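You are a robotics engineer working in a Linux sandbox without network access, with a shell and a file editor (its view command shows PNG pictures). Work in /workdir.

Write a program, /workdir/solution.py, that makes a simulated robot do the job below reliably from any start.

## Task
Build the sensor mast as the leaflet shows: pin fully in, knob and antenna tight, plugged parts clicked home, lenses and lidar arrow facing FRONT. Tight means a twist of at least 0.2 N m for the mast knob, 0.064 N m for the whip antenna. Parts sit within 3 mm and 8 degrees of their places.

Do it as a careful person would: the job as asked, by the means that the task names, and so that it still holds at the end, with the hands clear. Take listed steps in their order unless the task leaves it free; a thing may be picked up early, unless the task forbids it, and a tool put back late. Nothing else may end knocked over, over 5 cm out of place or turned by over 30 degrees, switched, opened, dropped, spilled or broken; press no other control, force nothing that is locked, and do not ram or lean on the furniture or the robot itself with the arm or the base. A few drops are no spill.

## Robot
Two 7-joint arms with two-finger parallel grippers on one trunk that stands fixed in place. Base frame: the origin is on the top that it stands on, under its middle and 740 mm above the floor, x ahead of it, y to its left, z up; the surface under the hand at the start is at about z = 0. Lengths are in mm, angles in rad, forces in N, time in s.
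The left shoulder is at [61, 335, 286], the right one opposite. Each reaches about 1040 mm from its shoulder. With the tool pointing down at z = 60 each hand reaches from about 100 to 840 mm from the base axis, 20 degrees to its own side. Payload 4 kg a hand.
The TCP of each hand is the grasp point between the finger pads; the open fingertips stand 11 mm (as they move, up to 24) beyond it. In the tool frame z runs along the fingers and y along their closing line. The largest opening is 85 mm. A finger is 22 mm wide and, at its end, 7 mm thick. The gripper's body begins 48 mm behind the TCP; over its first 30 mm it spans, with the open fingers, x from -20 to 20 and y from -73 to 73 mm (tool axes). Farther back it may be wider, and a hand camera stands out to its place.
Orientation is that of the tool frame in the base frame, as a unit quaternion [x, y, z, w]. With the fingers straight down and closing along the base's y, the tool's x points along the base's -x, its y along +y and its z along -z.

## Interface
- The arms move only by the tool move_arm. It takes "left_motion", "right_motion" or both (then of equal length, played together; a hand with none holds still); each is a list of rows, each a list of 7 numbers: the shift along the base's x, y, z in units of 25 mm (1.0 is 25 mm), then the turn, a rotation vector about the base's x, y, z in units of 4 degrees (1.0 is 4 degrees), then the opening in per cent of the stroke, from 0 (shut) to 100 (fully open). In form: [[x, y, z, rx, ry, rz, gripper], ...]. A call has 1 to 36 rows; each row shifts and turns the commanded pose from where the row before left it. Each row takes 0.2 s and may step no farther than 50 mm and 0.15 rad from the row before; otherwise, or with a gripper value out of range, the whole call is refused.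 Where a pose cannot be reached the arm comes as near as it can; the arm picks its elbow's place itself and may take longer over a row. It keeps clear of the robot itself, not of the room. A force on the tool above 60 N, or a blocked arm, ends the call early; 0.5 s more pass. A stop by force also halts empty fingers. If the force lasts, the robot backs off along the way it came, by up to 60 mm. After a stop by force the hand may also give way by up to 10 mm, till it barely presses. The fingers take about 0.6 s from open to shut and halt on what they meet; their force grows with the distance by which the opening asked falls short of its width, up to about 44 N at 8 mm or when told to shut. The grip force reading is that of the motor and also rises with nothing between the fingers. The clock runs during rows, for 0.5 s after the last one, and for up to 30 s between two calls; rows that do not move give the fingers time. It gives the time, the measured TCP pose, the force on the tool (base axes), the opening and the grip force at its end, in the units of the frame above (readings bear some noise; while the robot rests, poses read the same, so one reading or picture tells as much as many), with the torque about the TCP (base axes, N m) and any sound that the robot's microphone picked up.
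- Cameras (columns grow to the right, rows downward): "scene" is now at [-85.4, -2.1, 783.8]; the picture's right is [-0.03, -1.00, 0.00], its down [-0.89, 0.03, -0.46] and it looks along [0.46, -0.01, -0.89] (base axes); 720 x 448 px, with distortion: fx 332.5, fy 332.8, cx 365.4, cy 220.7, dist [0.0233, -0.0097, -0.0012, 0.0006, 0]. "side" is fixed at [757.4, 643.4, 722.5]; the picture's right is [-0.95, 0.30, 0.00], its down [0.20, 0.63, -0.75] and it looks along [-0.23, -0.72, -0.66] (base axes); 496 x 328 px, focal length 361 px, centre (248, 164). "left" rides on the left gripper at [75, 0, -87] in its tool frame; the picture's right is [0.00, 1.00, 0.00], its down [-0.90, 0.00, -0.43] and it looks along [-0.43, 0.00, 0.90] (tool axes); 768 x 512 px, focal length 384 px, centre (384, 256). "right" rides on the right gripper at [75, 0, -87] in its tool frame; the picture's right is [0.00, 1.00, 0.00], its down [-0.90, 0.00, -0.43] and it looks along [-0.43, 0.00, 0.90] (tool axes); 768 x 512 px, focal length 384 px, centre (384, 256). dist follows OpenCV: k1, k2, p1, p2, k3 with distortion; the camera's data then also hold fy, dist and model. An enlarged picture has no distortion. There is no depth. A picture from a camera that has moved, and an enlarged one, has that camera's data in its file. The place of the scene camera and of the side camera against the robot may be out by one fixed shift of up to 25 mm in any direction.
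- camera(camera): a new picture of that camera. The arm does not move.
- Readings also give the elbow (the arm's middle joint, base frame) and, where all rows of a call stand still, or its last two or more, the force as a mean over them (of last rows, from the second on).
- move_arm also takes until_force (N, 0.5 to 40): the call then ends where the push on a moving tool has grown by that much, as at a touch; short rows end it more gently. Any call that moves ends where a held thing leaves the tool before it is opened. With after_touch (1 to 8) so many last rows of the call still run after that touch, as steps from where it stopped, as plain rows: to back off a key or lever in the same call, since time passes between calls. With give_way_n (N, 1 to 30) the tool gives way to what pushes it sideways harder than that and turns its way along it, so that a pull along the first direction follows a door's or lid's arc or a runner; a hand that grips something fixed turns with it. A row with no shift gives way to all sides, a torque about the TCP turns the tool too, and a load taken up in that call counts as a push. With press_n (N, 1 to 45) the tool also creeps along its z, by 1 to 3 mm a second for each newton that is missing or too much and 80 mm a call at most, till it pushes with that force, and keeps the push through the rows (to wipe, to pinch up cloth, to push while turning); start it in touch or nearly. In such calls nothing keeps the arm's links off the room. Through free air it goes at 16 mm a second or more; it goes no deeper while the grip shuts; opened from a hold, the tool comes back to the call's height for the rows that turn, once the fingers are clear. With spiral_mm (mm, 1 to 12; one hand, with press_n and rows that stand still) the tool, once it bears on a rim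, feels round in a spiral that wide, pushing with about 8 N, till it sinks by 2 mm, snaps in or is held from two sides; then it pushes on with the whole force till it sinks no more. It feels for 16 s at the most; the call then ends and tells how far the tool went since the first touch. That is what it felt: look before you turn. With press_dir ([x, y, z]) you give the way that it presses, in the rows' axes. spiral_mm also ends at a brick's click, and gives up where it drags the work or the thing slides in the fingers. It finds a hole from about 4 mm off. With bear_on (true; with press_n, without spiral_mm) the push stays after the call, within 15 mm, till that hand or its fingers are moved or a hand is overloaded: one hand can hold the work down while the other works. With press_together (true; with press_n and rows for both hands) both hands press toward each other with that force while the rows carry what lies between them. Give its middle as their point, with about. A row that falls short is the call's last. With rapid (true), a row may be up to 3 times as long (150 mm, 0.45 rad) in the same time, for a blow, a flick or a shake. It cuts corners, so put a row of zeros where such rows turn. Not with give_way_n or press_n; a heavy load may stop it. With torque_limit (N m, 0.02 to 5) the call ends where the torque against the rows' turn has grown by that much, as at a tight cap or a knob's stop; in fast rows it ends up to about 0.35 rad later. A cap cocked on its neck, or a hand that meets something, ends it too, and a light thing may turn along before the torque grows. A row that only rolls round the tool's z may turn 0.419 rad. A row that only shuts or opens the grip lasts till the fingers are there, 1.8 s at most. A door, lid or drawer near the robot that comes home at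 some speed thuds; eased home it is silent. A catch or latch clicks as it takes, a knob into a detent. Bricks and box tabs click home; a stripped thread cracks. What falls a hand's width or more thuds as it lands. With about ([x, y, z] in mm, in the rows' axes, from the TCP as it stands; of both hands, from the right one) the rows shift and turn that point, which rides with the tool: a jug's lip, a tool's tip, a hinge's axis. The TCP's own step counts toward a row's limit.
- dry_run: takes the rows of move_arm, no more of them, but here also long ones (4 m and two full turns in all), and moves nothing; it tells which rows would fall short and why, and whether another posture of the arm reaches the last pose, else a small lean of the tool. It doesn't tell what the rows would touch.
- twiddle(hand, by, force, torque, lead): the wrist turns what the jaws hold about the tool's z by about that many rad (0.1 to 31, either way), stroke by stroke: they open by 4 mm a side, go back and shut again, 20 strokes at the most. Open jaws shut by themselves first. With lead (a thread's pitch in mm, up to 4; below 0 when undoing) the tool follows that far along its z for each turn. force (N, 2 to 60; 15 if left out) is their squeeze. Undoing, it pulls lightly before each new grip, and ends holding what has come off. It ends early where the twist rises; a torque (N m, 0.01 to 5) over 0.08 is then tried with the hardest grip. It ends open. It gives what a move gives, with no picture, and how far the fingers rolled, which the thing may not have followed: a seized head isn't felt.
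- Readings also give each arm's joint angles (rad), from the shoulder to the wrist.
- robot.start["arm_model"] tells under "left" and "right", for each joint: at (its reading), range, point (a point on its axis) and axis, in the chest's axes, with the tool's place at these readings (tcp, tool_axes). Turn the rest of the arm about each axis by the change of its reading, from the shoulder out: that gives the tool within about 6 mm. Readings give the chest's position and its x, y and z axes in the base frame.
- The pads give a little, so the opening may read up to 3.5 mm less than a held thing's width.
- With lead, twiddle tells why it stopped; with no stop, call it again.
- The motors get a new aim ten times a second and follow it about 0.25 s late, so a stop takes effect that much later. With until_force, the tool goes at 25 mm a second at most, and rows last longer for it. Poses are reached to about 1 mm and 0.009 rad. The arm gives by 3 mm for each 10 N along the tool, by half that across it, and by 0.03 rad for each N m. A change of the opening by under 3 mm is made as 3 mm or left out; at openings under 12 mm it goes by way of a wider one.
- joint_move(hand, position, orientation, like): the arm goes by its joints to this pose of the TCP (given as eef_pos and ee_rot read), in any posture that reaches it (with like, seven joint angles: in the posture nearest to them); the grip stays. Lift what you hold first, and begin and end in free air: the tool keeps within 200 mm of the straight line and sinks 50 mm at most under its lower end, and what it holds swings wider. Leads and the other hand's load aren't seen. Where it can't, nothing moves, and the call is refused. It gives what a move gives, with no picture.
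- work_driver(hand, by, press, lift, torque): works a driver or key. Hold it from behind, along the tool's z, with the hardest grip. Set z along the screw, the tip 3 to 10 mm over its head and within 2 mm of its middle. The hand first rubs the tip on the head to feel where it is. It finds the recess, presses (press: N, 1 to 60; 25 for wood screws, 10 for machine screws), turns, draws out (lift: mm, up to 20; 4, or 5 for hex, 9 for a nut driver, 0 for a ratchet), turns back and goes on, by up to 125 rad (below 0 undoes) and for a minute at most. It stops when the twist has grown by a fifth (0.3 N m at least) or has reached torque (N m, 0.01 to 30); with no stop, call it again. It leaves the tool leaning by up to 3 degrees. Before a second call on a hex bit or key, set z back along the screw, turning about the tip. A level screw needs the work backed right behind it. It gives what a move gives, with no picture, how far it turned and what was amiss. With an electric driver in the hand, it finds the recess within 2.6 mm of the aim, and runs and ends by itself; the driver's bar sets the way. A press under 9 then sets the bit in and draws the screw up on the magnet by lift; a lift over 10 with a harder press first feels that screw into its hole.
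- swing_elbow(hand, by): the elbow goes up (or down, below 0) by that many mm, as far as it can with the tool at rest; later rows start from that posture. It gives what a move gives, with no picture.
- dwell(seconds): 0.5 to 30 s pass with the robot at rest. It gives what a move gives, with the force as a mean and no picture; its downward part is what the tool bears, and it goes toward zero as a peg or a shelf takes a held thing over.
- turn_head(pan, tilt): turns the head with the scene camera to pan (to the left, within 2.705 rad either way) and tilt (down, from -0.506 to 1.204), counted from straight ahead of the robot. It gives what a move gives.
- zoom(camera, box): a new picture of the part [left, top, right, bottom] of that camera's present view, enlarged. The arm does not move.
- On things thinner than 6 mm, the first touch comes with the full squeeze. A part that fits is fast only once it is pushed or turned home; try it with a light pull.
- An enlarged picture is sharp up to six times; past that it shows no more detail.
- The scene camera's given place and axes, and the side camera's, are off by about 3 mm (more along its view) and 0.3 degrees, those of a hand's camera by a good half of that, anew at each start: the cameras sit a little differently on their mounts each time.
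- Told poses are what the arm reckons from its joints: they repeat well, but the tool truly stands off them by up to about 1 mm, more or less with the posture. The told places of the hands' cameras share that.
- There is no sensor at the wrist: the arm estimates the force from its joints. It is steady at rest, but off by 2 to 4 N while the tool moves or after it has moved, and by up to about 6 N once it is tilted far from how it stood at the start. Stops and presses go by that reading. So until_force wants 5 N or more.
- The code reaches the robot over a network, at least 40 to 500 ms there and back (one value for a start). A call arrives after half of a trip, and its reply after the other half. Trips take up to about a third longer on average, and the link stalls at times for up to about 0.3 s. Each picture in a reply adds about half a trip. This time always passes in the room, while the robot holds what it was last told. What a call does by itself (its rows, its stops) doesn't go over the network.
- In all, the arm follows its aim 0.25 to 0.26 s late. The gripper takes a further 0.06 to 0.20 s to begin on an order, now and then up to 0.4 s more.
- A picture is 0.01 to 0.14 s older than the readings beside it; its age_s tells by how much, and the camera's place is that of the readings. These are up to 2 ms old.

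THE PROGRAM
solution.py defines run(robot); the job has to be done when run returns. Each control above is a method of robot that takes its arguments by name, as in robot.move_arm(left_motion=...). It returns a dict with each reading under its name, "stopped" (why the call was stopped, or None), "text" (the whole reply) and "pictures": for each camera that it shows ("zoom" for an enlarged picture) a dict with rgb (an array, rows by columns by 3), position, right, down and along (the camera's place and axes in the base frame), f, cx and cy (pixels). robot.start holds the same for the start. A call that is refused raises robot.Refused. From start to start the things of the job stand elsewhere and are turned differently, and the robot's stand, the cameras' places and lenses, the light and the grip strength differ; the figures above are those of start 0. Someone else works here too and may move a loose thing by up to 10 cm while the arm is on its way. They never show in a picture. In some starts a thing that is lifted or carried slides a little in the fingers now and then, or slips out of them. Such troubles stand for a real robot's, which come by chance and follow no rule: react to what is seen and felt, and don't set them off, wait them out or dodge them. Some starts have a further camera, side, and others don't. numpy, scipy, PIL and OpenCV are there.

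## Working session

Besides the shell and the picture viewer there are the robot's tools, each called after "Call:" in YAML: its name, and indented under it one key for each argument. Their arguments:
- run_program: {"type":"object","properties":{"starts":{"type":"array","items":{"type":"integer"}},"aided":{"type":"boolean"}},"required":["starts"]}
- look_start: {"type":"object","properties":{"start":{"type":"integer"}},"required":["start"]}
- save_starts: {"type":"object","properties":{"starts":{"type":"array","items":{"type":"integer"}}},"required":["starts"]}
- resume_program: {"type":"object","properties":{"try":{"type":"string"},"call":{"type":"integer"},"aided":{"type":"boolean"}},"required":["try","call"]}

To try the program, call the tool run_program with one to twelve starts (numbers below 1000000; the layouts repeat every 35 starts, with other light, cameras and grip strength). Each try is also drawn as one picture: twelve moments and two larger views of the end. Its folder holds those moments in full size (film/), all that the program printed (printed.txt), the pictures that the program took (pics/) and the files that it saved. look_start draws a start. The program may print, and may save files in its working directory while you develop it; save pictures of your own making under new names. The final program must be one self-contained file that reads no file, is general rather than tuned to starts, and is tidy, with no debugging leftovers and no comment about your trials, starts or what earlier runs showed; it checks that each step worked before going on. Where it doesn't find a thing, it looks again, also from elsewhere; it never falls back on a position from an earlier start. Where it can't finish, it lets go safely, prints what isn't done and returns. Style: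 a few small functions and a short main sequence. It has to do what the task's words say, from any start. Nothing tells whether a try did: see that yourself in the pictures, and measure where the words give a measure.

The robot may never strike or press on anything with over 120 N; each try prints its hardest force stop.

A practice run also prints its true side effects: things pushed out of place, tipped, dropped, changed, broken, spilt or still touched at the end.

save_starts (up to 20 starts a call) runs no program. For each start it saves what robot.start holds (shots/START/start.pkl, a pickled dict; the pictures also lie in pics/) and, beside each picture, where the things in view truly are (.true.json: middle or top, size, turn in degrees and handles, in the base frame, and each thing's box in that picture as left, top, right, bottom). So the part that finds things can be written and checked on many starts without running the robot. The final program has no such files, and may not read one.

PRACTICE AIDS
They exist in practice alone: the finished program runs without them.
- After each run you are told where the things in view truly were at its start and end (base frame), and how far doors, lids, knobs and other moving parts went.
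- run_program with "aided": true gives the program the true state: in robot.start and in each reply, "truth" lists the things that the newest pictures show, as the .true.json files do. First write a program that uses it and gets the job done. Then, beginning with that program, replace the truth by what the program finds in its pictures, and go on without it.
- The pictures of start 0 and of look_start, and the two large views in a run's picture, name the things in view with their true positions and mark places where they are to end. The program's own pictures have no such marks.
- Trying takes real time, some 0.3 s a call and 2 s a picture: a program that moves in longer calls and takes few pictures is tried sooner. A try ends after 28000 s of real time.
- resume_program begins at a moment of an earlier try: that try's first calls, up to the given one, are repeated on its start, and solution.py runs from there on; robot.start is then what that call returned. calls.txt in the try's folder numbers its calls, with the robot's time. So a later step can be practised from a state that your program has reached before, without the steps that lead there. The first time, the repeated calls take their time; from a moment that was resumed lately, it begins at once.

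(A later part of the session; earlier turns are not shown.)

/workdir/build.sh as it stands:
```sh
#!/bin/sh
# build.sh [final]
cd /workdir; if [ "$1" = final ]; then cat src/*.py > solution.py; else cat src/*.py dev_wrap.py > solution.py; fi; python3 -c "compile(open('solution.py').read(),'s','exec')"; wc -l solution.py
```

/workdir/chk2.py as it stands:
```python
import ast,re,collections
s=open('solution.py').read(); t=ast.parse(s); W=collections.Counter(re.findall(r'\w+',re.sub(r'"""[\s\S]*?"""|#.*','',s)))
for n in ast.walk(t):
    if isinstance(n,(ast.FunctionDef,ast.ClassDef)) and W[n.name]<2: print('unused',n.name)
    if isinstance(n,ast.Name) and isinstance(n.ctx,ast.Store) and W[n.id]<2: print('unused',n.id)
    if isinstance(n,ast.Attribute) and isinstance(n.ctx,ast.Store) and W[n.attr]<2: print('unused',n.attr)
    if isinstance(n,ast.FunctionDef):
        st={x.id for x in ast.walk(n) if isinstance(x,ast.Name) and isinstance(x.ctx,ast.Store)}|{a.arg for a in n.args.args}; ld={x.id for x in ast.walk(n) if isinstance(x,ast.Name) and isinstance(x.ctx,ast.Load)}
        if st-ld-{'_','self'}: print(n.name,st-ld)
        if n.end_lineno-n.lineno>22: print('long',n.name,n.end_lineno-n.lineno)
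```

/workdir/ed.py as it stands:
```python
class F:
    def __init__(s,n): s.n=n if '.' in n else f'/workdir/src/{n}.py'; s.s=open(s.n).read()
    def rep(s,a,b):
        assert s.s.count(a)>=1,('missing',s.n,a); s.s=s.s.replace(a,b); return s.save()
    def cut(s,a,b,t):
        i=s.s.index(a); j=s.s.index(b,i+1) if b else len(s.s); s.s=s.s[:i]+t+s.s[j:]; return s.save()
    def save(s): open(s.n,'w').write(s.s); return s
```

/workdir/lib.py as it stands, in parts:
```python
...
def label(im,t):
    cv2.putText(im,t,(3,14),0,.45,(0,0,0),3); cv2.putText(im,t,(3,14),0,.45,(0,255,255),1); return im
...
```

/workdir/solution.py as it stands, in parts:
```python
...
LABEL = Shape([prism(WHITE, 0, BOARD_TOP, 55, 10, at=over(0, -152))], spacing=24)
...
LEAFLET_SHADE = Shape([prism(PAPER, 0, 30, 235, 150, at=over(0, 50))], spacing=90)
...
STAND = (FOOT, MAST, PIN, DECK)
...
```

```bash
cd /workdir && cat src/b_shape.py src/d_chain.py
```

```text
# ------------------------------------------------------------------ shapes

def ring(z, half_x, half_y=None, radius=0):
    """The outline of a rounded rectangle at height z, or of a circle where one size is given."""
    steps = np.linspace(0, 90, 7 if half_y is None else 5 if radius else 1)
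    if half_y is None:
        half_y = radius = half_x
    angles = np.add.outer([0, 90, 180, 270], steps).ravel() * DEG
    corners = np.repeat([[1, 1], [-1, 1], [-1, -1], [1, -1]], len(steps), 0) * [half_x - radius, half_y - radius]
    return np.c_[corners + radius * np.c_[np.cos(angles), np.sin(angles)], np.full(len(angles), z)]


def solid(paint, *rings, at=np.eye(4)):
    """A convex piece that spans the given rings."""
    return paint, ConvexHull(carry(at, np.vstack([ring(*sizes) for sizes in rings])))


def prism(paint, low, high, *sizes, at=np.eye(4)):
    return solid(paint, (low, *sizes), (high, *sizes), at=at)


def mouth(at, *sizes):
    """The rim of a hole, as edges: start, end and the normals on their two sides."""
    rim = carry(at, ring(0, *sizes))
    return np.stack(np.broadcast_arrays(rim, np.roll(rim, -1, 0), at[:3, 2], at[:3, 2]), 1)


def hull_edges(hull):
    face, corner = np.nonzero(hull.neighbors > np.arange(hull.nsimplex)[:, None])
    ends = [hull.points[hull.simplices[face, (corner + k) % 3]] for k in (1, 2)]
    edges = np.stack([*ends, hull.equations[face, :3], hull.equations[hull.neighbors[face, corner], :3]], 1)
    return edges[length(edges[:, 2] - edges[:, 3]) > 0.01]


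def edge_samples(edges, spacing):
    """Points spread evenly along edges, each with its edge's direction and two normals."""
    run = np.r_[0, np.cumsum(length(edges[:, 1] - edges[:, 0]))]
    where = np.interp(np.arange(0.1, run[-1], spacing), run, np.arange(len(run)))
    start, end, left, right = np.swapaxes(edges[where.astype(int)], 0, 1)
    return np.stack([start + (end - start) * (where % 1)[:, None], unit(end - start), left, right], 1)


def hull_skin(hull, spacing):
    """Points spread evenly over a convex piece, with their normals."""
    a, b, c = np.swapaxes(hull.points[hull.simplices], 0, 1)
    area = np.cumsum(length(np.cross(b - a, c - a))) / 2
    index = np.arange(max(4, int(area[-1] / spacing ** 2))) + 0.5
    face = np.searchsorted(area, index / len(index) * area[-1])
    u, v = np.sqrt(index * 0.7549 % 1)[:, None], (index * 0.5698 % 1)[:, None]
    return a[face] * (1 - u) + b[face] * u * (1 - v) + c[face] * u * v, hull.equations[face, :3]


class Shape:
    """Convex pieces and hole mouths, with sample points on their skin and along their edges."""

    def __init__(self, solids, mouths=(), spacing=2.5):
        self.pieces = [(np.unique(hull.equations.round(5), axis=0), hull.min_bound, hull.max_bound)
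                       for _, hull in solids]
        self.corners = np.vstack([hull.points for _, hull in solids])
        self.middle = (self.corners.min(0) + self.corners.max(0)) / 2
        self.radius = length(self.corners - self.middle).max()
        self.solids, self.spacing = solids, spacing

        skins = [hull_skin(hull, spacing) for _, hull in solids]
        paints = np.concatenate([[paint] * len(points) for (paint, _), (points, _) in zip(solids, skins)])
        points, normals = (np.vstack(column) for column in zip(*skins))
        outside = self.distance(points + 0.05 * normals) > 0
        self.skin, self.normals, self.paints = points[outside], normals[outside], paints[outside]

        creases = edge_samples(np.vstack([hull_edges(hull) for _, hull in solids]), spacing / 2)
        self.edges = np.vstack([creases[self.distance(creases[:, 0]) > -0.05]]
                               + [edge_samples(rims, spacing / 3) for rims in mouths])
        self.sunk = np.maximum(0, -self.distance(self.edges[:, 0]))

    def distance(self, points, within=40):
        """About how far points lie outside the shape: negative inside it, and `within` at the most."""
        out = np.full(len(points), float(within))
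        index = np.flatnonzero(between(points, self.corners.min(0) - within, self.corners.max(0) + within))
        points = points[index]
        for faces, low, high in self.pieces:
            near = between(points, low - within, high + within)
            if near.any():
                by_faces = (faces[:, :3] @ points[near].T + faces[:, 3:]).max(0)
                by_box = length(points[near] - np.clip(points[near], low, high))
                by_both = np.where(by_box > 0, np.maximum(by_faces, by_box), by_faces)
                out[index[near]] = np.minimum(out[index[near]], by_both)
        return out

    def hides(self, eye, points):
        """Which points the shape hides from the eye; a piece never hides what lies within it."""
        hidden = np.zeros(len(points), bool)
        for faces, _, _ in self.pieces:
            here, there = faces[:, :3] @ points.T + faces[:, 3:] + 0.03, faces[:, :3] @ eye[:, None] + faces[:, 3:]
            crossing = here / (here - there + 1e-12)
            enters = np.where(here > 0, np.where(there < 0, crossing, 2), 0).max(0)
            leaves = np.where((here <= 0) & (there > 0), crossing, 1).min(0)
            hidden |= (enters > 0) & (enters < leaves)
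        return hidden

    def edges_seen(self, eye):
        """Points and directions of the outline, the creases and the rims that an eye sees."""
        points, along, left, right = np.swapaxes(self.edges, 0, 1)
        sight = unit(eye - points)
        a, b, bend = np.sum(sight * left, 1), np.sum(sight * right, 1), np.sum(left * right, 1)
        seen = np.flatnonzero((a * b < 0) | (np.maximum(a, b) > 0.15) & ((bend < 0.8) | (bend > 0.99999)))
        seen = seen[~self.hides(eye, points[seen] + 1.5 * self.sunk[seen, None] * left[seen])]
        return points[seen], along[seen]

    @cached_property
    def rough(self):
        return Shape(self.solids, spacing=2 * self.spacing)

    @cached_property
    def lies(self):
        """The ways in which the shape can rest on a level top, with its middle over the origin."""
        faces = ConvexHull(self.corners - self.middle).equations
        faces = faces[np.argsort(-faces[:, 3])]
        faces = faces[~np.triu(faces[:, :3] @ faces[:, :3].T > 0.97, 1).any(0)]
        spins = [Rotation.align_vectors([-Z], [face[:3]])[0].as_matrix() for face in faces]
        return pose(spins, -faces[:, 3:] * Z) @ shift(-self.middle)

    @cached_property
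    def uncovered(self):
        eyes = self.middle + (250 + 2 * self.radius) * DIRECTIONS
        return np.array([~self.hides(eye, self.skin) | (self.normals @ (eye - self.middle) < 0) for eye in eyes])

    def skin_seen(self, eyes):
        """The solid angle under which each eye sees each skin point."""
        sights = unit(eyes - self.middle)
        spread = sights * np.square(self.spacing / length(eyes - self.middle))[:, None]
        return np.maximum(0, np.float32(spread @ self.normals.T)) * self.uncovered[np.argmax(sights @ DIRECTIONS.T, 1)]


# ------------------------------------------------------------------ arm kinematics

class Chain:
    """Forward and inverse kinematics of one arm, for many postures at once."""

    SWIVELS = np.array([0, -0.35, 0.35, -0.75, 0.75])

    def __init__(self, model, chest):
        self.low, self.high = np.transpose(model["range"])
        self.points = carry(chest, np.array(model["point"]))
        self.axes = unit(np.array(model["axis"]) @ chest[:3, :3].T)
        self.tool = chest @ pose(Rotation.from_matrix(np.transpose(model["tool_axes"])).as_matrix(), model["tcp"])
        self.tool, self.points, self.axes = (a[0] for a in self.forward(-np.array([model["at"]])))
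        self.signs = np.sign(self.axes.sum(axis=1))

    def forward(self, angles):
        """Tool poses, joint places and joint axes."""
        at = np.tile(np.eye(4), (len(angles), 1, 1))
        points, axes = [], []
        for point, axis, angle in zip(self.points, self.axes, angles.T):
            points.append(at[:, :3, :3] @ point + place(at))
            axes.append(at[:, :3, :3] @ axis)
            spin = Rotation.from_rotvec(np.outer(angle, axis)).as_matrix()
            at = at @ pose(spin, point - spin @ point)
        return at @ self.tool, np.stack(points, 1), np.stack(axes, 1)

    def solve(self, targets, angles, rounds=8):
        """The postures nearest to the given ones, and which of them reach their targets."""
        scale = np.array([1, 1, 1, 300, 300, 300.0])
        for _ in range(rounds):
            tool, points, axes = self.forward(angles)
            miss = gap(tool, targets) * scale
            jac = np.concatenate([np.cross(axes, place(tool)[:, None] - points), axes], axis=2) * scale
            step = jac @ np.linalg.solve(np.swapaxes(jac, 1, 2) @ jac + 60 * np.eye(6), miss[..., None])
            angles = angles + np.clip(step[..., 0], -0.3, 0.3)
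        return angles, (length(miss) < 1) & (self.slack(angles) > 0.06)

    def slack(self, angles):
        return np.minimum(angles - self.low, self.high - angles).min(axis=-1)

    def postures(self, targets):
        """Elbow-up postures for the targets, and the number of the target that each reaches."""
        shoulder, elbow, wrist = self.points[[1, 3, 5], 2]
        upper, fore = elbow - shoulder, wrist - elbow
        which, swivel, flip = (a.ravel() for a in np.meshgrid(range(len(targets)), self.SWIVELS, [0, 1]))
        goal = targets[which]
        reach = place(goal) - goal[:, :3, 2] * (self.tool[2, 3] - wrist) - [*self.points[0, :2], shoulder]
        span = np.clip(length(reach), 200, upper + fore - 2)
        bend = np.arccos((span ** 2 - upper ** 2 - fore ** 2) / (2 * upper * fore))
        lean = np.arccos(unit(reach)[:, 2]) - np.arcsin(fore * np.sin(bend) / span)
        arm = (Rotation.from_rotvec(unit(reach) * swivel[:, None])
               * Rotation.from_euler("ZY", np.c_[np.arctan2(reach[:, 1], reach[:, 0]), lean]))
        hand = ((arm * Rotation.from_rotvec(np.outer(bend, Y))).inv()
                * Rotation.from_matrix(goal[:, :3, :3] @ self.tool[:3, :3].T))
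        first, last = arm.as_euler("ZYZ"), hand.as_euler("ZYZ")
        for three, other in ((first, np.abs(first[:, 2]) > 2), (last, flip == 1)):
            three[other] = three[other] * [1, -1, 1] - np.pi * np.sign(three[other]) * [1, 0, 1]
        angles, good = self.solve(goal, np.c_[first, bend, last] * self.signs)
        return angles[good], which[good]

    def strain(self, angles):
        """How awkward postures are: near a joint's end, stretched, straight in the wrist, low in the elbow."""
        elbow = self.forward(angles)[1][:, 3, 2]
        return (4 * np.maximum(0, 0.45 - self.slack(angles)) + 2 * np.maximum(0, 0.75 - angles[:, 3])
                + 3 * np.maximum(0, 0.4 - np.abs(angles[:, 5])) + 0.3 * (angles[:, 5] < 0)
                + np.maximum(0, 620 - elbow) / 300)


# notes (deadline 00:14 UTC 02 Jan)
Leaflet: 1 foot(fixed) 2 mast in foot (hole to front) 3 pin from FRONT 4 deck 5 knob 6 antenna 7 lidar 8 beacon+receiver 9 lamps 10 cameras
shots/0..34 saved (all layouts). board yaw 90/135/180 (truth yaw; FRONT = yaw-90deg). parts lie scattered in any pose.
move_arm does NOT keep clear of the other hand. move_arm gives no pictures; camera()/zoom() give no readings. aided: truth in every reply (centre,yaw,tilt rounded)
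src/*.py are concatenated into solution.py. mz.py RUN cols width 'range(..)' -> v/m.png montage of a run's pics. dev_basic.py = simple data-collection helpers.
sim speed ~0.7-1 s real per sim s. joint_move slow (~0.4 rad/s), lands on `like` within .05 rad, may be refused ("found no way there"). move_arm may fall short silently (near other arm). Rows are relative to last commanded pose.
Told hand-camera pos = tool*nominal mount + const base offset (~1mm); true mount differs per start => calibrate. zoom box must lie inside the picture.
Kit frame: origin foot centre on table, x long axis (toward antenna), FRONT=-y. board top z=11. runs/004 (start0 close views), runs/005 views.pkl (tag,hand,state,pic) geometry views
Gripper (tool frame, w=opening): tip z=11+sqrt(57^2-(w/2-5.5)^2)-43.4; pad y w/2..+6.5, z tip-37.5..tip, x+-11; backing to w/2+13.5 from tip-6.5, x+-8; knuckle z tip-38..-56 y to w/2+32 x+-13.5;
 coupler (w/2+25,tip-50)->(w85:63,-88; w51:62,-77; w0:56,-64) r7; inner link x+-19.5 z-35..-83; palm z=-49; base r38 z-100..-150; box x-55..-30 z-83..-120 y+-17; cam x65..97 z-82..-113 y+-12; module x..78 z-135..-170 y+-46
Rests (kit frame, rails 30x9 z11..21): (+-310,-100),(+-225,-100) dy9.6; beacon (190,-15) 10.5; receiver (290,85) 12.6; lidar (175,80) 46 long 10.7; pin (120,-75) 32x8 to z29,(120,-116) 30x8 to 19; mast stand 44x44 (-135,-100); knob home (-135,-35); antenna (290,-10); deck centre (-238,78); board centre (0,-5) 720x320; table front edge ~25mm beyond board
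```

```bash
cd /workdir && python - <<'E'
from ed import F
F('h_bench').rep("for searched in ((), (*STAND, LEAFLET_SHADE))[:1 + thorough]:","for searched in ((), (*STAND, LABEL, LEAFLET_SHADE))[:1 + thorough]:")
F('h_bench').rep('if thorough, also on the stand."""','if thorough, also on the stand and the label."""')
E
grep -n "LABEL\|on the stand and" src/*.py; ./build.sh final; OMP_NUM_THREADS=1 python chk2.py; awk 'length>120' solution.py; grep -n -i "truth\|pickle\|open(\|debug\|start [0-9]\|trial\b" solution.py; cp solution.py final_039.py; cp -r src src_039
```

```text
src/c_kit.py:23:LABEL = Shape([prism(WHITE, 0, BOARD_TOP, 55, 10, at=over(0, -152))], spacing=24)
src/h_bench.py:135:    """Finds roughly where each loose part lies; if thorough, also on the stand and the label."""
src/h_bench.py:136:    known = [(LABEL, bench.kit), (LEAFLET_SHADE, bench.leaflet), (TRUNK_SHADE, np.eye(4))]
src/h_bench.py:139:    for searched in ((), (*STAND, LABEL, LEAFLET_SHADE))[:1 + thorough]:
1862 solution.py
long edge_pull 25
```

Call:
run_program:
  starts: [182,183,184,185,186,187,188,189,190,191,192,193]

```text
start 182: the program ran to its end; ended at 1110 s after 406 calls; force stops 0; side effects: none; picture: runs/039_start182/film.png
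truly, at the start (base frame, mm): square mast middle [645.0, -285.0, 66.0], turned 90.0 degrees; lock pin middle [641.0, -30.0, 28.0], turned 90.0 degrees; sensor deck middle [467.0, -388.0, 30.0], turned 90.0 degrees; mast lidar middle [465.0, 25.0, 38.0], turned 90.0 degrees; mast knob middle [580.0, -285.0, 23.0], turned 90.0 degrees; whip antenna middle [555.0, 140.0, 47.0], turned 90.0 degrees; mast camera middle [662.0, -425.0, 32.0], turned 162.0 degrees; mast camera middle [642.0, 253.0, 18.0], turned -161.0 degrees; head lamp middle [666.0, -523.0, 15.0], turned -103.0 degrees; head lamp middle [569.0, 195.0, 22.0], turned 15.0 degrees; position receiver middle [499.0, 161.0, 24.0], turned 14.0 degrees; status beacon middle [719.0, 183.0, 18.0], turned -35.0 degrees; mast foot middle [545.0, -150.0, 36.0], turned 90.0 degrees; mast leaflet middle [254.0, -252.0, 133.0], turned 97.0 degrees; mast kit board middle [550.0, -150.0, 15.0], turned 90.0 degrees; duster middle [406.0, -639.0, 17.0], its own corners [[378.0, -672.0, 1.0], [343.0, -549.0, 4.0], [372.0, -549.0, 1.0], [511.0, -683.0, 2.0]], 33% lying open
truly, at the end (base frame, mm): square mast middle [545.0, -150.0, 81.0], turned 89.0 degrees; lock pin middle [553.0, -150.0, 42.0], turned 88.0 degrees; sensor deck middle [531.0, -150.0, 111.0], turned 89.0 degrees; mast lidar middle [498.0, -149.0, 131.0], turned 89.0 degrees; mast knob middle [545.0, -150.0, 138.0], turned 79.0 degrees; whip antenna middle [492.0, -61.0, 153.0], turned 75.0 degrees; mast camera middle [578.0, -232.0, 127.0], turned 89.0 degrees; mast camera middle [579.0, -68.0, 127.0], turned 88.0 degrees; head lamp middle [576.0, -190.0, 124.0], turned 89.0 degrees; head lamp middle [577.0, -110.0, 124.0], turned 89.0 degrees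; position receiver middle [502.0, -223.0, 119.0], turned 0.0 degrees; status beacon middle [516.0, -97.0, 130.0], turned -142.0 degrees; duster middle [406.0, -639.0, 17.0], its own corners [[378.0, -672.0, 1.0], [343.0, -549.0, 4.0], [372.0, -549.0, 1.0], [511.0, -683.0, 2.0]], 33% lying open
deck: it no longer lies where it was
The sensor mast is built.

start 183: the program ran to its end; ended at 1610 s after 579 calls; force stops 0; side effects: none; picture: runs/039_start183/film.png
truly, at the start (base frame, mm): square mast middle [635.0, 295.0, 66.0], turned -180.0 degrees; lock pin middle [380.0, 291.0, 28.0], turned -180.0 degrees; sensor deck middle [738.0, 117.0, 30.0], turned -180.0 degrees; mast lidar middle [325.0, 115.0, 38.0], turned -180.0 degrees; mast knob middle [635.0, 230.0, 23.0], turned -180.0 degrees; whip antenna middle [210.0, 205.0, 47.0], turned -180.0 degrees; mast camera middle [754.0, 354.0, 32.0], turned 65.0 degrees; mast camera middle [107.0, 153.0, 21.0], turned 135.0 degrees; head lamp middle [860.0, 389.0, 18.0], turned 75.0 degrees; head lamp middle [334.0, 376.0, 15.0], turned 76.0 degrees; position receiver middle [201.0, 77.0, 24.0], turned -5.0 degrees; status beacon middle [168.0, 193.0, 22.0], turned 141.0 degrees; mast leaflet middle [427.0, -92.0, 133.0], turned 177.0 degrees; mast foot middle [500.0, 195.0, 36.0], turned -180.0 degrees; mast kit board middle [500.0, 200.0, 15.0], turned -180.0 degrees
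truly, at the end (base frame, mm): square mast middle [500.0, 195.0, 81.0], turned -180.0 degrees; lock pin middle [500.0, 203.0, 42.0], turned 179.0 degrees; sensor deck middle [499.0, 180.0, 111.0], turned 180.0 degrees; mast lidar middle [499.0, 147.0, 131.0], turned 180.0 degrees; mast knob middle [500.0, 195.0, 138.0], turned 172.0 degrees; whip antenna middle [411.0, 141.0, 153.0], turned 178.0 degrees; mast camera middle [418.0, 228.0, 127.0], turned 180.0 degrees; mast camera middle [582.0, 228.0, 127.0], turned 180.0 degrees; head lamp middle [539.0, 226.0, 124.0], turned -178.0 degrees; head lamp middle [460.0, 226.0, 124.0], turned 180.0 degrees; position receiver middle [573.0, 152.0, 119.0], turned 0.0 degrees; status beacon middle [447.0, 165.0, 130.0], turned 72.0 degrees
beacon: it no longer lies where it was
camera: it slipped out of the fingers
The sensor mast is built.

start 184: the program ran to its end; ended at 1409 s after 525 calls; force stops 0; side effects: none; picture: runs/039_start184/film.png
truly, at the start (base frame, mm): square mast middle [658.0, -28.0, 66.0], turned 135.0 degrees; lock pin middle [474.0, 149.0, 28.0], turned 135.0 degrees; sensor deck middle [605.0, -215.0, 30.0], turned 135.0 degrees; mast lidar middle [318.0, 56.0, 38.0], turned 135.0 degrees; mast knob middle [602.0, -60.0, 23.0], turned -158.0 degrees; whip antenna middle [293.0, 209.0, 47.0], turned 135.0 degrees; mast camera middle [857.0, -193.0, 21.0], turned 123.0 degrees; mast camera middle [298.0, 357.0, 21.0], turned -78.0 degrees; head lamp middle [781.0, -63.0, 22.0], turned 21.0 degrees; head lamp middle [410.0, 135.0, 22.0], turned -42.0 degrees; position receiver middle [173.0, 156.0, 24.0], turned -94.0 degrees; status beacon middle [350.0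, 166.0, 22.0], turned -136.0 degrees; mast leaflet middle [274.0, -221.0, 133.0], turned 147.0 degrees; mast foot middle [491.0, -4.0, 36.0], turned 135.0 degrees; mast kit board middle [495.0, 0.0, 15.0], turned 135.0 degrees
truly, at the end (base frame, mm): square mast middle [491.0, -4.0, 81.0], turned 136.0 degrees; lock pin middle [497.0, 2.0, 42.0], turned 135.0 degrees; sensor deck middle [482.0, -14.0, 111.0], turned 136.0 degrees; mast lidar middle [458.0, -38.0, 131.0], turned 135.0 degrees; mast knob middle [491.0, -4.0, 138.0], turned 127.0 degrees; whip antenna middle [391.0, 19.0, 153.0], turned 109.0 degrees; mast camera middle [456.0, 78.0, 127.0], turned 136.0 degrees; mast camera middle [573.0, -37.0, 127.0], turned 135.0 degrees; head lamp middle [485.0, 47.0, 124.0], turned 136.0 degrees; head lamp middle [542.0, -9.0, 124.0], turned 136.0 degrees; position receiver middle [515.0, -86.0, 119.0], turned -135.0 degrees; status beacon middle [433.0, 11.0, 130.0], turned -176.0 degrees
beacon: it slipped out of the fingers
The sensor mast is built.

start 185: the program ran to its end; ended at 1263 s after 491 calls; force stops 0; side effects: none; picture: runs/039_start185/film.png
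truly, at the start (base frame, mm): square mast middle [635.0, 295.0, 66.0], turned -180.0 degrees; lock pin middle [380.0, 290.0, 28.0], turned -180.0 degrees; sensor deck middle [784.0, 156.0, 29.0], turned -80.0 degrees; mast lidar middle [366.0, 129.0, 35.0], turned 103.0 degrees; mast knob middle [644.0, 244.0, 23.0], turned -167.0 degrees; whip antenna middle [210.0, 205.0, 47.0], turned -180.0 degrees; mast camera middle [895.0, 339.0, 15.0], turned 70.0 degrees; mast camera middle [297.0, 330.0, 32.0], turned 32.0 degrees; head lamp middle [785.0, 316.0, 22.0], turned -103.0 degrees; head lamp middle [229.0, 253.0, 22.0], turned 75.0 degrees; position receiver middle [114.0, 152.0, 13.0], turned 100.0 degrees; status beacon middle [151.0, 265.0, 22.0], turned 123.0 degrees; mast leaflet middle [558.0, -112.0, 133.0], turned 180.0 degrees; mast foot middle [500.0, 195.0, 36.0], turned -180.0 degrees; mast kit board middle [500.0, 200.0, 15.0], turned -180.0 degrees
truly, at the end (base frame, mm): square mast middle [500.0, 195.0, 81.0], turned 180.0 degrees; lock pin middle [500.0, 203.0, 42.0], turned 179.0 degrees; sensor deck middle [500.0, 180.0, 111.0], turned 180.0 degrees; mast lidar middle [499.0, 147.0, 131.0], turned 180.0 degrees; mast knob middle [500.0, 195.0, 138.0], turned 154.0 degrees; whip antenna middle [411.0, 141.0, 153.0], turned 147.0 degrees; mast camera middle [418.0, 229.0, 127.0], turned 179.0 degrees; mast camera middle [582.0, 227.0, 127.0], turned 179.0 degrees; head lamp middle [540.0, 226.0, 124.0], turned 179.0 degrees; head lamp middle [460.0, 226.0, 124.0], turned 179.0 degrees; position receiver middle [574.0, 152.0, 119.0], turned 89.0 degrees; status beacon middle [448.0, 165.0, 130.0], turned 124.0 degrees
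The sensor mast is built.

start 186: the program ran to its end; ended at 1320 s after 493 calls; force stops 0; side effects: none; picture: runs/039_start186/film.png
truly, at the start (base frame, mm): square mast middle [695.0, -335.0, 66.0], turned 90.0 degrees; lock pin middle [691.0, -80.0, 28.0], turned 90.0 degrees; sensor deck middle [517.0, -438.0, 30.0], turned 90.0 degrees; mast lidar middle [515.0, -25.0, 38.0], turned 90.0 degrees; mast knob middle [640.0, -323.0, 23.0], turned -103.0 degrees; whip antenna middle [605.0, 90.0, 47.0], turned 90.0 degrees; mast camera middle [718.0, -591.0, 21.0], turned -25.0 degrees; mast camera middle [745.0, -10.0, 32.0], turned -49.0 degrees; head lamp middle [639.0, -542.0, 22.0], turned 56.0 degrees; head lamp middle [558.0, 169.0, 19.0], turned 80.0 degrees; position receiver middle [463.0, 183.0, 14.0], turned -154.0 degrees; status beacon middle [506.0, 61.0, 22.0], turned -8.0 degrees; mast leaflet middle [287.0, -214.0, 133.0], turned 88.0 degrees; mast foot middle [595.0, -200.0, 36.0], turned 90.0 degrees; mast kit board middle [600.0, -200.0, 15.0], turned 90.0 degrees
truly, at the end (base frame, mm): square mast middle [595.0, -200.0, 81.0], turned 90.0 degrees; lock pin middle [603.0, -200.0, 42.0], turned 88.0 degrees; sensor deck middle [581.0, -199.0, 111.0], turned 90.0 degrees; mast lidar middle [548.0, -199.0, 131.0], turned 90.0 degrees; mast knob middle [595.0, -200.0, 138.0], turned -130.0 degrees; whip antenna middle [542.0, -111.0, 153.0], turned 92.0 degrees; mast camera middle [629.0, -118.0, 127.0], turned 89.0 degrees; mast camera middle [628.0, -282.0, 127.0], turned 90.0 degrees; head lamp middle [626.0, -240.0, 124.0], turned 89.0 degrees; head lamp middle [627.0, -160.0, 124.0], turned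 91.0 degrees; position receiver middle [553.0, -273.0, 119.0], turned 179.0 degrees; status beacon middle [566.0, -147.0, 130.0], turned -150.0 degrees; duster middle [456.0, -689.0, 17.0], its own corners [[428.0, -722.0, 1.0], [393.0, -599.0, 4.0], [422.0, -599.0, 1.0], [561.0, -733.0, 2.0]], 33% lying open
deck: it no longer lies where it was
The sensor mast is built.

start 187: the program ran to its end; ended at 1268 s after 450 calls; force stops 0; side effects: none; picture: runs/039_start187/film.png
truly, at the start (base frame, mm): square mast middle [645.0, -285.0, 66.0], turned 90.0 degrees; lock pin middle [641.0, -30.0, 28.0], turned 90.0 degrees; sensor deck middle [467.0, -388.0, 30.0], turned 90.0 degrees; mast lidar middle [465.0, 25.0, 38.0], turned 90.0 degrees; mast knob middle [592.0, -294.0, 23.0], turned -72.0 degrees; whip antenna middle [555.0, 140.0, 47.0], turned 90.0 degrees; mast camera middle [694.0, -431.0, 32.0], turned 10.0 degrees; mast camera middle [621.0, 247.0, 21.0], turned -147.0 degrees; head lamp middle [635.0, -540.0, 11.0], turned 80.0 degrees; head lamp middle [536.0, 86.0, 22.0], turned 175.0 degrees; position receiver middle [482.0, 223.0, 14.0], turned -140.0 degrees; status beacon middle [591.0, 118.0, 22.0], turned -160.0 degrees; mast leaflet middle [268.0, -213.0, 133.0], turned 90.0 degrees; duster middle [406.0, -639.0, 17.0], its own corners [[378.0, -672.0, 1.0], [343.0, -549.0, 4.0], [372.0, -549.0, 1.0], [511.0, -683.0, 2.0]], 33% lying open; mast foot middle [545.0, -150.0, 36.0], turned 90.0 degrees; mast kit board middle [550.0, -150.0, 15.0], turned 90.0 degrees
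truly, at the end (base frame, mm): square mast middle [545.0, -150.0, 81.0], turned 89.0 degrees; lock pin middle [553.0, -150.0, 42.0], turned 89.0 degrees; sensor deck middle [531.0, -150.0, 111.0], turned 89.0 degrees; mast lidar middle [498.0, -149.0, 131.0], turned 89.0 degrees; mast knob middle [545.0, -150.0, 138.0], turned -72.0 degrees; whip antenna middle [493.0, -61.0, 153.0], turned 59.0 degrees; mast camera middle [577.0, -233.0, 127.0], turned 88.0 degrees; mast camera middle [580.0, -69.0, 127.0], turned 89.0 degrees; head lamp middle [576.0, -191.0, 124.0], turned 88.0 degrees; head lamp middle [577.0, -111.0, 124.0], turned 89.0 degrees; position receiver middle [502.0, -223.0, 119.0], turned 179.0 degrees; status beacon middle [516.0, -98.0, 130.0], turned -97.0 degrees; duster middle [406.0, -639.0, 17.0], its own corners [[378.0, -672.0, 1.0], [343.0, -549.0, 4.0], [372.0, -549.0, 1.0], [511.0, -683.0, 2.0]], 33% lying open
beacon: it slipped out of the fingers
The sensor mast is built.

start 188: the program ran to its end; ended at 1212 s after 431 calls; force stops 0; side effects: none; picture: runs/039_start188/film.png
truly, at the start (base frame, mm): square mast middle [695.0, -335.0, 66.0], turned 90.0 degrees; lock pin middle [691.0, -80.0, 28.0], turned 90.0 degrees; sensor deck middle [517.0, -438.0, 30.0], turned 90.0 degrees; mast lidar middle [527.0, -44.0, 38.0], turned 175.0 degrees; mast knob middle [644.0, -350.0, 23.0], turned -139.0 degrees; whip antenna middle [605.0, 90.0, 47.0], turned 90.0 degrees; mast camera middle [642.0, -427.0, 32.0], turned 101.0 degrees; mast camera middle [745.0, 60.0, 32.0], turned 52.0 degrees; head lamp middle [732.0, -549.0, 22.0], turned 120.0 degrees; head lamp middle [602.0, 26.0, 22.0],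 turned 60.0 degrees; position receiver middle [728.0, 155.0, 24.0], turned -149.0 degrees; status beacon middle [538.0, 153.0, 22.0], turned -17.0 degrees; mast leaflet middle [288.0, -244.0, 133.0], turned 91.0 degrees; mast foot middle [595.0, -200.0, 36.0], turned 90.0 degrees; mast kit board middle [600.0, -200.0, 15.0], turned 90.0 degrees; duster middle [456.0, -689.0, 17.0], its own corners [[428.0, -722.0, 1.0], [393.0, -599.0, 4.0], [422.0, -599.0, 1.0], [561.0, -733.0, 2.0]], 33% lying open
truly, at the end (base frame, mm): square mast middle [595.0, -200.0, 81.0], turned 91.0 degrees; lock pin middle [603.0, -200.0, 42.0], turned 88.0 degrees; sensor deck middle [581.0, -200.0, 111.0], turned 90.0 degrees; mast lidar middle [547.0, -201.0, 131.0], turned 90.0 degrees; mast knob middle [595.0, -200.0, 138.0], turned -144.0 degrees; whip antenna middle [540.0, -112.0, 153.0], turned 102.0 degrees; mast camera middle [629.0, -282.0, 127.0], turned 91.0 degrees; mast camera middle [628.0, -118.0, 127.0], turned 90.0 degrees; head lamp middle [627.0, -240.0, 124.0], turned 91.0 degrees; head lamp middle [626.0, -160.0, 124.0], turned 91.0 degrees; position receiver middle [553.0, -274.0, 119.0], turned 180.0 degrees; status beacon middle [564.0, -148.0, 130.0], turned 77.0 degrees; duster middle [456.0, -689.0, 17.0], its own corners [[428.0, -722.0, 1.0], [393.0, -599.0, 4.0], [422.0, -599.0, 1.0], [561.0, -733.0, 2.0]], 33% lying open
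The sensor mast is built.

start 189: the program ran to its end; ended at 1315 s after 500 calls; force stops 0; side effects: none; picture: runs/039_start189/film.png
truly, at the start (base frame, mm): square mast middle [587.0, -28.0, 66.0], turned 135.0 degrees; lock pin middle [403.0, 149.0, 28.0], turned 135.0 degrees; sensor deck middle [534.0, -227.0, 30.0], turned 135.0 degrees; mast lidar middle [280.0, 46.0, 35.0], turned -106.0 degrees; mast knob middle [531.0, -84.0, 23.0], turned 86.0 degrees; whip antenna middle [223.0, 209.0, 47.0], turned 135.0 degrees; mast camera middle [756.0, -116.0, 32.0], turned 35.0 degrees; mast camera middle [105.0, 114.0, 32.0], turned -98.0 degrees; head lamp middle [671.0, -241.0, 22.0], turned 44.0 degrees; head lamp middle [347.0, 121.0, 22.0], turned -123.0 degrees; position receiver middle [156.0, 194.0, 24.0], turned 10.0 degrees; status beacon middle [318.0, 256.0, 22.0], turned -70.0 degrees; mast leaflet middle [271.0, -247.0, 133.0], turned 137.0 degrees; mast foot middle [421.0, -4.0, 36.0], turned 135.0 degrees; mast kit board middle [424.0, 0.0, 15.0], turned 135.0 degrees; duster middle [669.0, -448.0, 17.0], its own corners [[671.0, -491.0, 1.0], [560.0, -429.0, 4.0], [581.0, -409.0, 1.0], [774.0, -404.0, 2.0]], 33% lying open
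truly, at the end (base frame, mm): square mast middle [421.0, -4.0, 81.0], turned 136.0 degrees; lock pin middle [426.0, 2.0, 42.0], turned 134.0 degrees; sensor deck middle [411.0, -14.0, 111.0], turned 136.0 degrees; mast lidar middle [388.0, -38.0, 131.0], turned 135.0 degrees; mast knob middle [421.0, -4.0, 138.0], turned 77.0 degrees; whip antenna middle [320.0, 19.0, 153.0], turned 112.0 degrees; mast camera middle [386.0, 77.0, 127.0], turned 135.0 degrees; mast camera middle [503.0, -37.0, 127.0], turned 136.0 degrees; head lamp middle [472.0, -9.0, 124.0], turned 136.0 degrees; head lamp middle [414.0, 47.0, 124.0], turned 136.0 degrees; position receiver middle [445.0, -86.0, 119.0], turned 45.0 degrees; status beacon middle [363.0, 11.0, 130.0], turned 46.0 degrees
The sensor mast is built.

start 190: the program ran to its end; ended at 1290 s after 494 calls; force stops 0; side effects: none; picture: runs/039_start190/film.png
truly, at the start (base frame, mm): square mast middle [635.0, 295.0, 66.0], turned -180.0 degrees; lock pin middle [380.0, 291.0, 28.0], turned -180.0 degrees; sensor deck middle [738.0, 117.0, 30.0], turned -180.0 degrees; mast lidar middle [325.0, 115.0, 38.0], turned -180.0 degrees; mast knob middle [621.0, 223.0, 23.0], turned -137.0 degrees; whip antenna middle [210.0, 205.0, 47.0], turned -180.0 degrees; mast camera middle [770.0, 252.0, 31.0], turned 146.0 degrees; mast camera middle [161.0, 323.0, 32.0], turned 83.0 degrees; head lamp middle [735.0, 223.0, 22.0], turned -148.0 degrees; head lamp middle [212.0, 318.0, 22.0], turned 177.0 degrees; position receiver middle [153.0, 148.0, 24.0], turned 124.0 degrees; status beacon middle [246.0, 86.0, 22.0], turned -43.0 degrees; mast leaflet middle [482.0, -87.0, 133.0], turned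 178.0 degrees; mast foot middle [500.0, 195.0, 36.0], turned -180.0 degrees; mast kit board middle [500.0, 200.0, 15.0], turned -180.0 degrees
truly, at the end (base frame, mm): square mast middle [501.0, 195.0, 81.0], turned -180.0 degrees; lock pin middle [500.0, 203.0, 42.0], turned 179.0 degrees; sensor deck middle [501.0, 181.0, 111.0], turned 180.0 degrees; mast lidar middle [500.0, 148.0, 131.0], turned 179.0 degrees; mast knob middle [501.0, 195.0, 138.0], turned -98.0 degrees; whip antenna middle [413.0, 141.0, 153.0], turned 174.0 degrees; mast camera middle [419.0, 229.0, 127.0], turned 180.0 degrees; mast camera middle [583.0, 228.0, 127.0], turned -180.0 degrees; head lamp middle [461.0, 227.0, 124.0], turned 180.0 degrees; head lamp middle [541.0, 226.0, 124.0], turned 180.0 degrees; position receiver middle [575.0, 153.0, 119.0], turned 90.0 degrees; status beacon middle [449.0, 165.0, 130.0], turned 116.0 degrees
The sensor mast is built.

start 191: the program ran to its end; ended at 1537 s after 564 calls; force stops 0; side effects: none; picture: runs/039_start191/film.png
truly, at the start (base frame, mm): square mast middle [635.0, 295.0, 66.0], turned -180.0 degrees; lock pin middle [380.0, 291.0, 28.0], turned 180.0 degrees; sensor deck middle [738.0, 117.0, 30.0], turned -180.0 degrees; mast lidar middle [325.0, 115.0, 38.0], turned 180.0 degrees; mast knob middle [635.0, 230.0, 23.0], turned -180.0 degrees; whip antenna middle [210.0, 205.0, 47.0], turned -180.0 degrees; mast camera middle [897.0, 277.0, 21.0], turned 16.0 degrees; mast camera middle [147.0, 257.0, 32.0], turned 144.0 degrees; head lamp middle [808.0, 260.0, 22.0], turned 68.0 degrees; head lamp middle [206.0, 144.0, 22.0], turned 140.0 degrees; position receiver middle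 [186.0, 75.0, 24.0], turned -3.0 degrees; status beacon middle [142.0, 172.0, 22.0], turned -66.0 degrees; mast leaflet middle [563.0, -102.0, 133.0], turned 175.0 degrees; mast foot middle [500.0, 195.0, 36.0], turned 180.0 degrees; mast kit board middle [500.0, 200.0, 15.0], turned 180.0 degrees
truly, at the end (base frame, mm): square mast middle [500.0, 195.0, 81.0], turned 180.0 degrees; lock pin middle [500.0, 203.0, 42.0], turned 179.0 degrees; sensor deck middle [499.0, 180.0, 111.0], turned 179.0 degrees; mast lidar middle [499.0, 147.0, 131.0], turned 179.0 degrees; mast knob middle [500.0, 194.0, 138.0], turned 178.0 degrees; whip antenna middle [411.0, 141.0, 153.0], turned 168.0 degrees; mast camera middle [582.0, 227.0, 127.0], turned 179.0 degrees; mast camera middle [418.0, 229.0, 127.0], turned 179.0 degrees; head lamp middle [460.0, 226.0, 124.0], turned -180.0 degrees; head lamp middle [540.0, 225.0, 124.0], turned 179.0 degrees; position receiver middle [573.0, 151.0, 119.0], turned 89.0 degrees; status beacon middle [447.0, 165.0, 130.0], turned 81.0 degrees
lidar: it slid in the fingers
receiver: it slipped out of the fingers
The sensor mast is built.

start 192: the program ran to its end; ended at 1628 s after 575 calls; force stops 0; side effects: none; picture: runs/039_start192/film.png
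truly, at the start (base frame, mm): square mast middle [695.0, -335.0, 66.0], turned 90.0 degrees; lock pin middle [691.0, -80.0, 28.0], turned 90.0 degrees; sensor deck middle [517.0, -438.0, 30.0], turned 90.0 degrees; mast lidar middle [512.0, -69.0, 36.0], turned 56.0 degrees; mast knob middle [630.0, -335.0, 23.0], turned 90.0 degrees; whip antenna middle [605.0, 90.0, 47.0], turned 90.0 degrees; mast camera middle [659.0, -502.0, 32.0], turned 0.0 degrees; mast camera middle [734.0, 119.0, 32.0], turned -99.0 degrees; head lamp middle [759.0, -438.0, 22.0], turned -37.0 degrees; head lamp middle [560.0, 144.0, 22.0], turned -42.0 degrees; position receiver middle [659.0, 175.0, 14.0], turned 27.0 degrees; status beacon middle [704.0, -42.0, 22.0], turned 90.0 degrees; duster middle [456.0, -689.0, 17.0], its own corners [[428.0, -722.0, 1.0], [393.0, -599.0, 4.0], [422.0, -599.0, 1.0], [561.0, -733.0, 2.0]], 33% lying open; mast leaflet middle [291.0, -260.0, 133.0], turned 84.0 degrees; mast foot middle [595.0, -200.0, 36.0], turned 90.0 degrees; mast kit board middle [600.0, -200.0, 15.0], turned 90.0 degrees
truly, at the end (base frame, mm): square mast middle [595.0, -200.0, 81.0], turned 89.0 degrees; lock pin middle [603.0, -200.0, 42.0], turned 88.0 degrees; sensor deck middle [581.0, -200.0, 111.0], turned 89.0 degrees; mast lidar middle [548.0, -199.0, 131.0], turned 89.0 degrees; mast knob middle [595.0, -200.0, 138.0], turned 80.0 degrees; whip antenna middle [543.0, -111.0, 153.0], turned 104.0 degrees; mast camera middle [630.0, -118.0, 127.0], turned 90.0 degrees; mast camera middle [627.0, -283.0, 127.0], turned 89.0 degrees; head lamp middle [627.0, -161.0, 124.0], turned 90.0 degrees; head lamp middle [626.0, -241.0, 124.0], turned 89.0 degrees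; position receiver middle [551.0, -273.0, 119.0], turned -1.0 degrees; status beacon middle [566.0, -147.0, 130.0], turned -8.0 degrees; duster middle [456.0, -689.0, 17.0], its own corners [[428.0, -722.0, 1.0], [393.0, -599.0, 4.0], [422.0, -599.0, 1.0], [561.0, -733.0, 2.0]], 33% lying open
beacon: it slipped out of the fingers
receiver: it no longer lies where it was
The sensor mast is built.

start 193: the program ran to its end; ended at 1461 s after 536 calls; force stops 0; side effects: none; picture: runs/039_start193/film.png
truly, at the start (base frame, mm): square mast middle [635.0, 295.0, 66.0], turned -180.0 degrees; lock pin middle [380.0, 291.0, 28.0], turned -180.0 degrees; sensor deck middle [738.0, 117.0, 30.0], turned -180.0 degrees; mast lidar middle [325.0, 115.0, 38.0], turned -180.0 degrees; mast knob middle [631.0, 244.0, 23.0], turned -52.0 degrees; whip antenna middle [210.0, 205.0, 47.0], turned -180.0 degrees; mast camera middle [876.0, 282.0, 21.0], turned -78.0 degrees; mast camera middle [168.0, 212.0, 32.0], turned 6.0 degrees; head lamp middle [788.0, 324.0, 22.0], turned -23.0 degrees; head lamp middle [303.0, 385.0, 13.0], turned 107.0 degrees; position receiver middle [102.0, 170.0, 13.0], turned -19.0 degrees; status beacon middle [200.0, -43.0, 11.0], turned -68.0 degrees; mast leaflet middle [531.0, -101.0, 133.0], turned 173.0 degrees; mast foot middle [500.0, 195.0, 36.0], turned -180.0 degrees; mast kit board middle [500.0, 200.0, 15.0], turned -180.0 degrees
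truly, at the end (base frame, mm): square mast middle [500.0, 195.0, 81.0], turned -180.0 degrees; lock pin middle [500.0, 203.0, 42.0], turned -179.0 degrees; sensor deck middle [500.0, 181.0, 111.0], turned 180.0 degrees; mast lidar middle [500.0, 148.0, 131.0], turned 179.0 degrees; mast knob middle [500.0, 195.0, 138.0], turned -73.0 degrees; whip antenna middle [412.0, 141.0, 153.0], turned 175.0 degrees; mast camera middle [582.0, 228.0, 127.0], turned -180.0 degrees; mast camera middle [418.0, 229.0, 127.0], turned 180.0 degrees; head lamp middle [460.0, 226.0, 124.0], turned -180.0 degrees; head lamp middle [540.0, 226.0, 124.0], turned -180.0 degrees; position receiver middle [574.0, 152.0, 119.0], turned -91.0 degrees; status beacon middle [448.0, 165.0, 130.0], turned -174.0 degrees
camera: there is no room to grip it
The sensor mast is built.
```

```bash
cd /workdir && ls runs/039_start182 && cat runs/039_start193/printed.txt | cut -c1-200 | head; ls runs/039_start193/pics | wc -l; head -c 600 runs/039_start193/calls.txt
```

```text
calls.txt
film
film.png
pics
printed.txt
solution.py
camera: there is no room to grip it
The sensor mast is built.
266
1 1.3 s move_arm
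2 1.4 s camera
3 3.1 s move_arm
4 3.2 s camera
5 12.5 s joint_move
6 15.1 s joint_move
7 15.2 s camera
8 20.8 s joint_move
9 23.3 s joint_move
10 23.4 s camera
11 27.1 s joint_move
12 27.2 s camera
13 28.9 s joint_move
14 29.0 s camera
15 30.9 s joint_move
16 31.1 s camera
17 34.3 s joint_move
18 37.4 s joint_move
19 37.5 s camera
20 58.5 s joint_move
21 61.0 s joint_move
22 61.1 s zoom
23 64.0 s joint_move
24 64.1 s zoom
25 66.7 s joint_move
26 66.8 s zoom
27 70.0 s joint_move
28 70.2 s zoom
29 76.6 s move_arm
30 78.7 s joint_move
31 78.8 s zoom
32 79.9 s move_arm
33 82.1 s m
```

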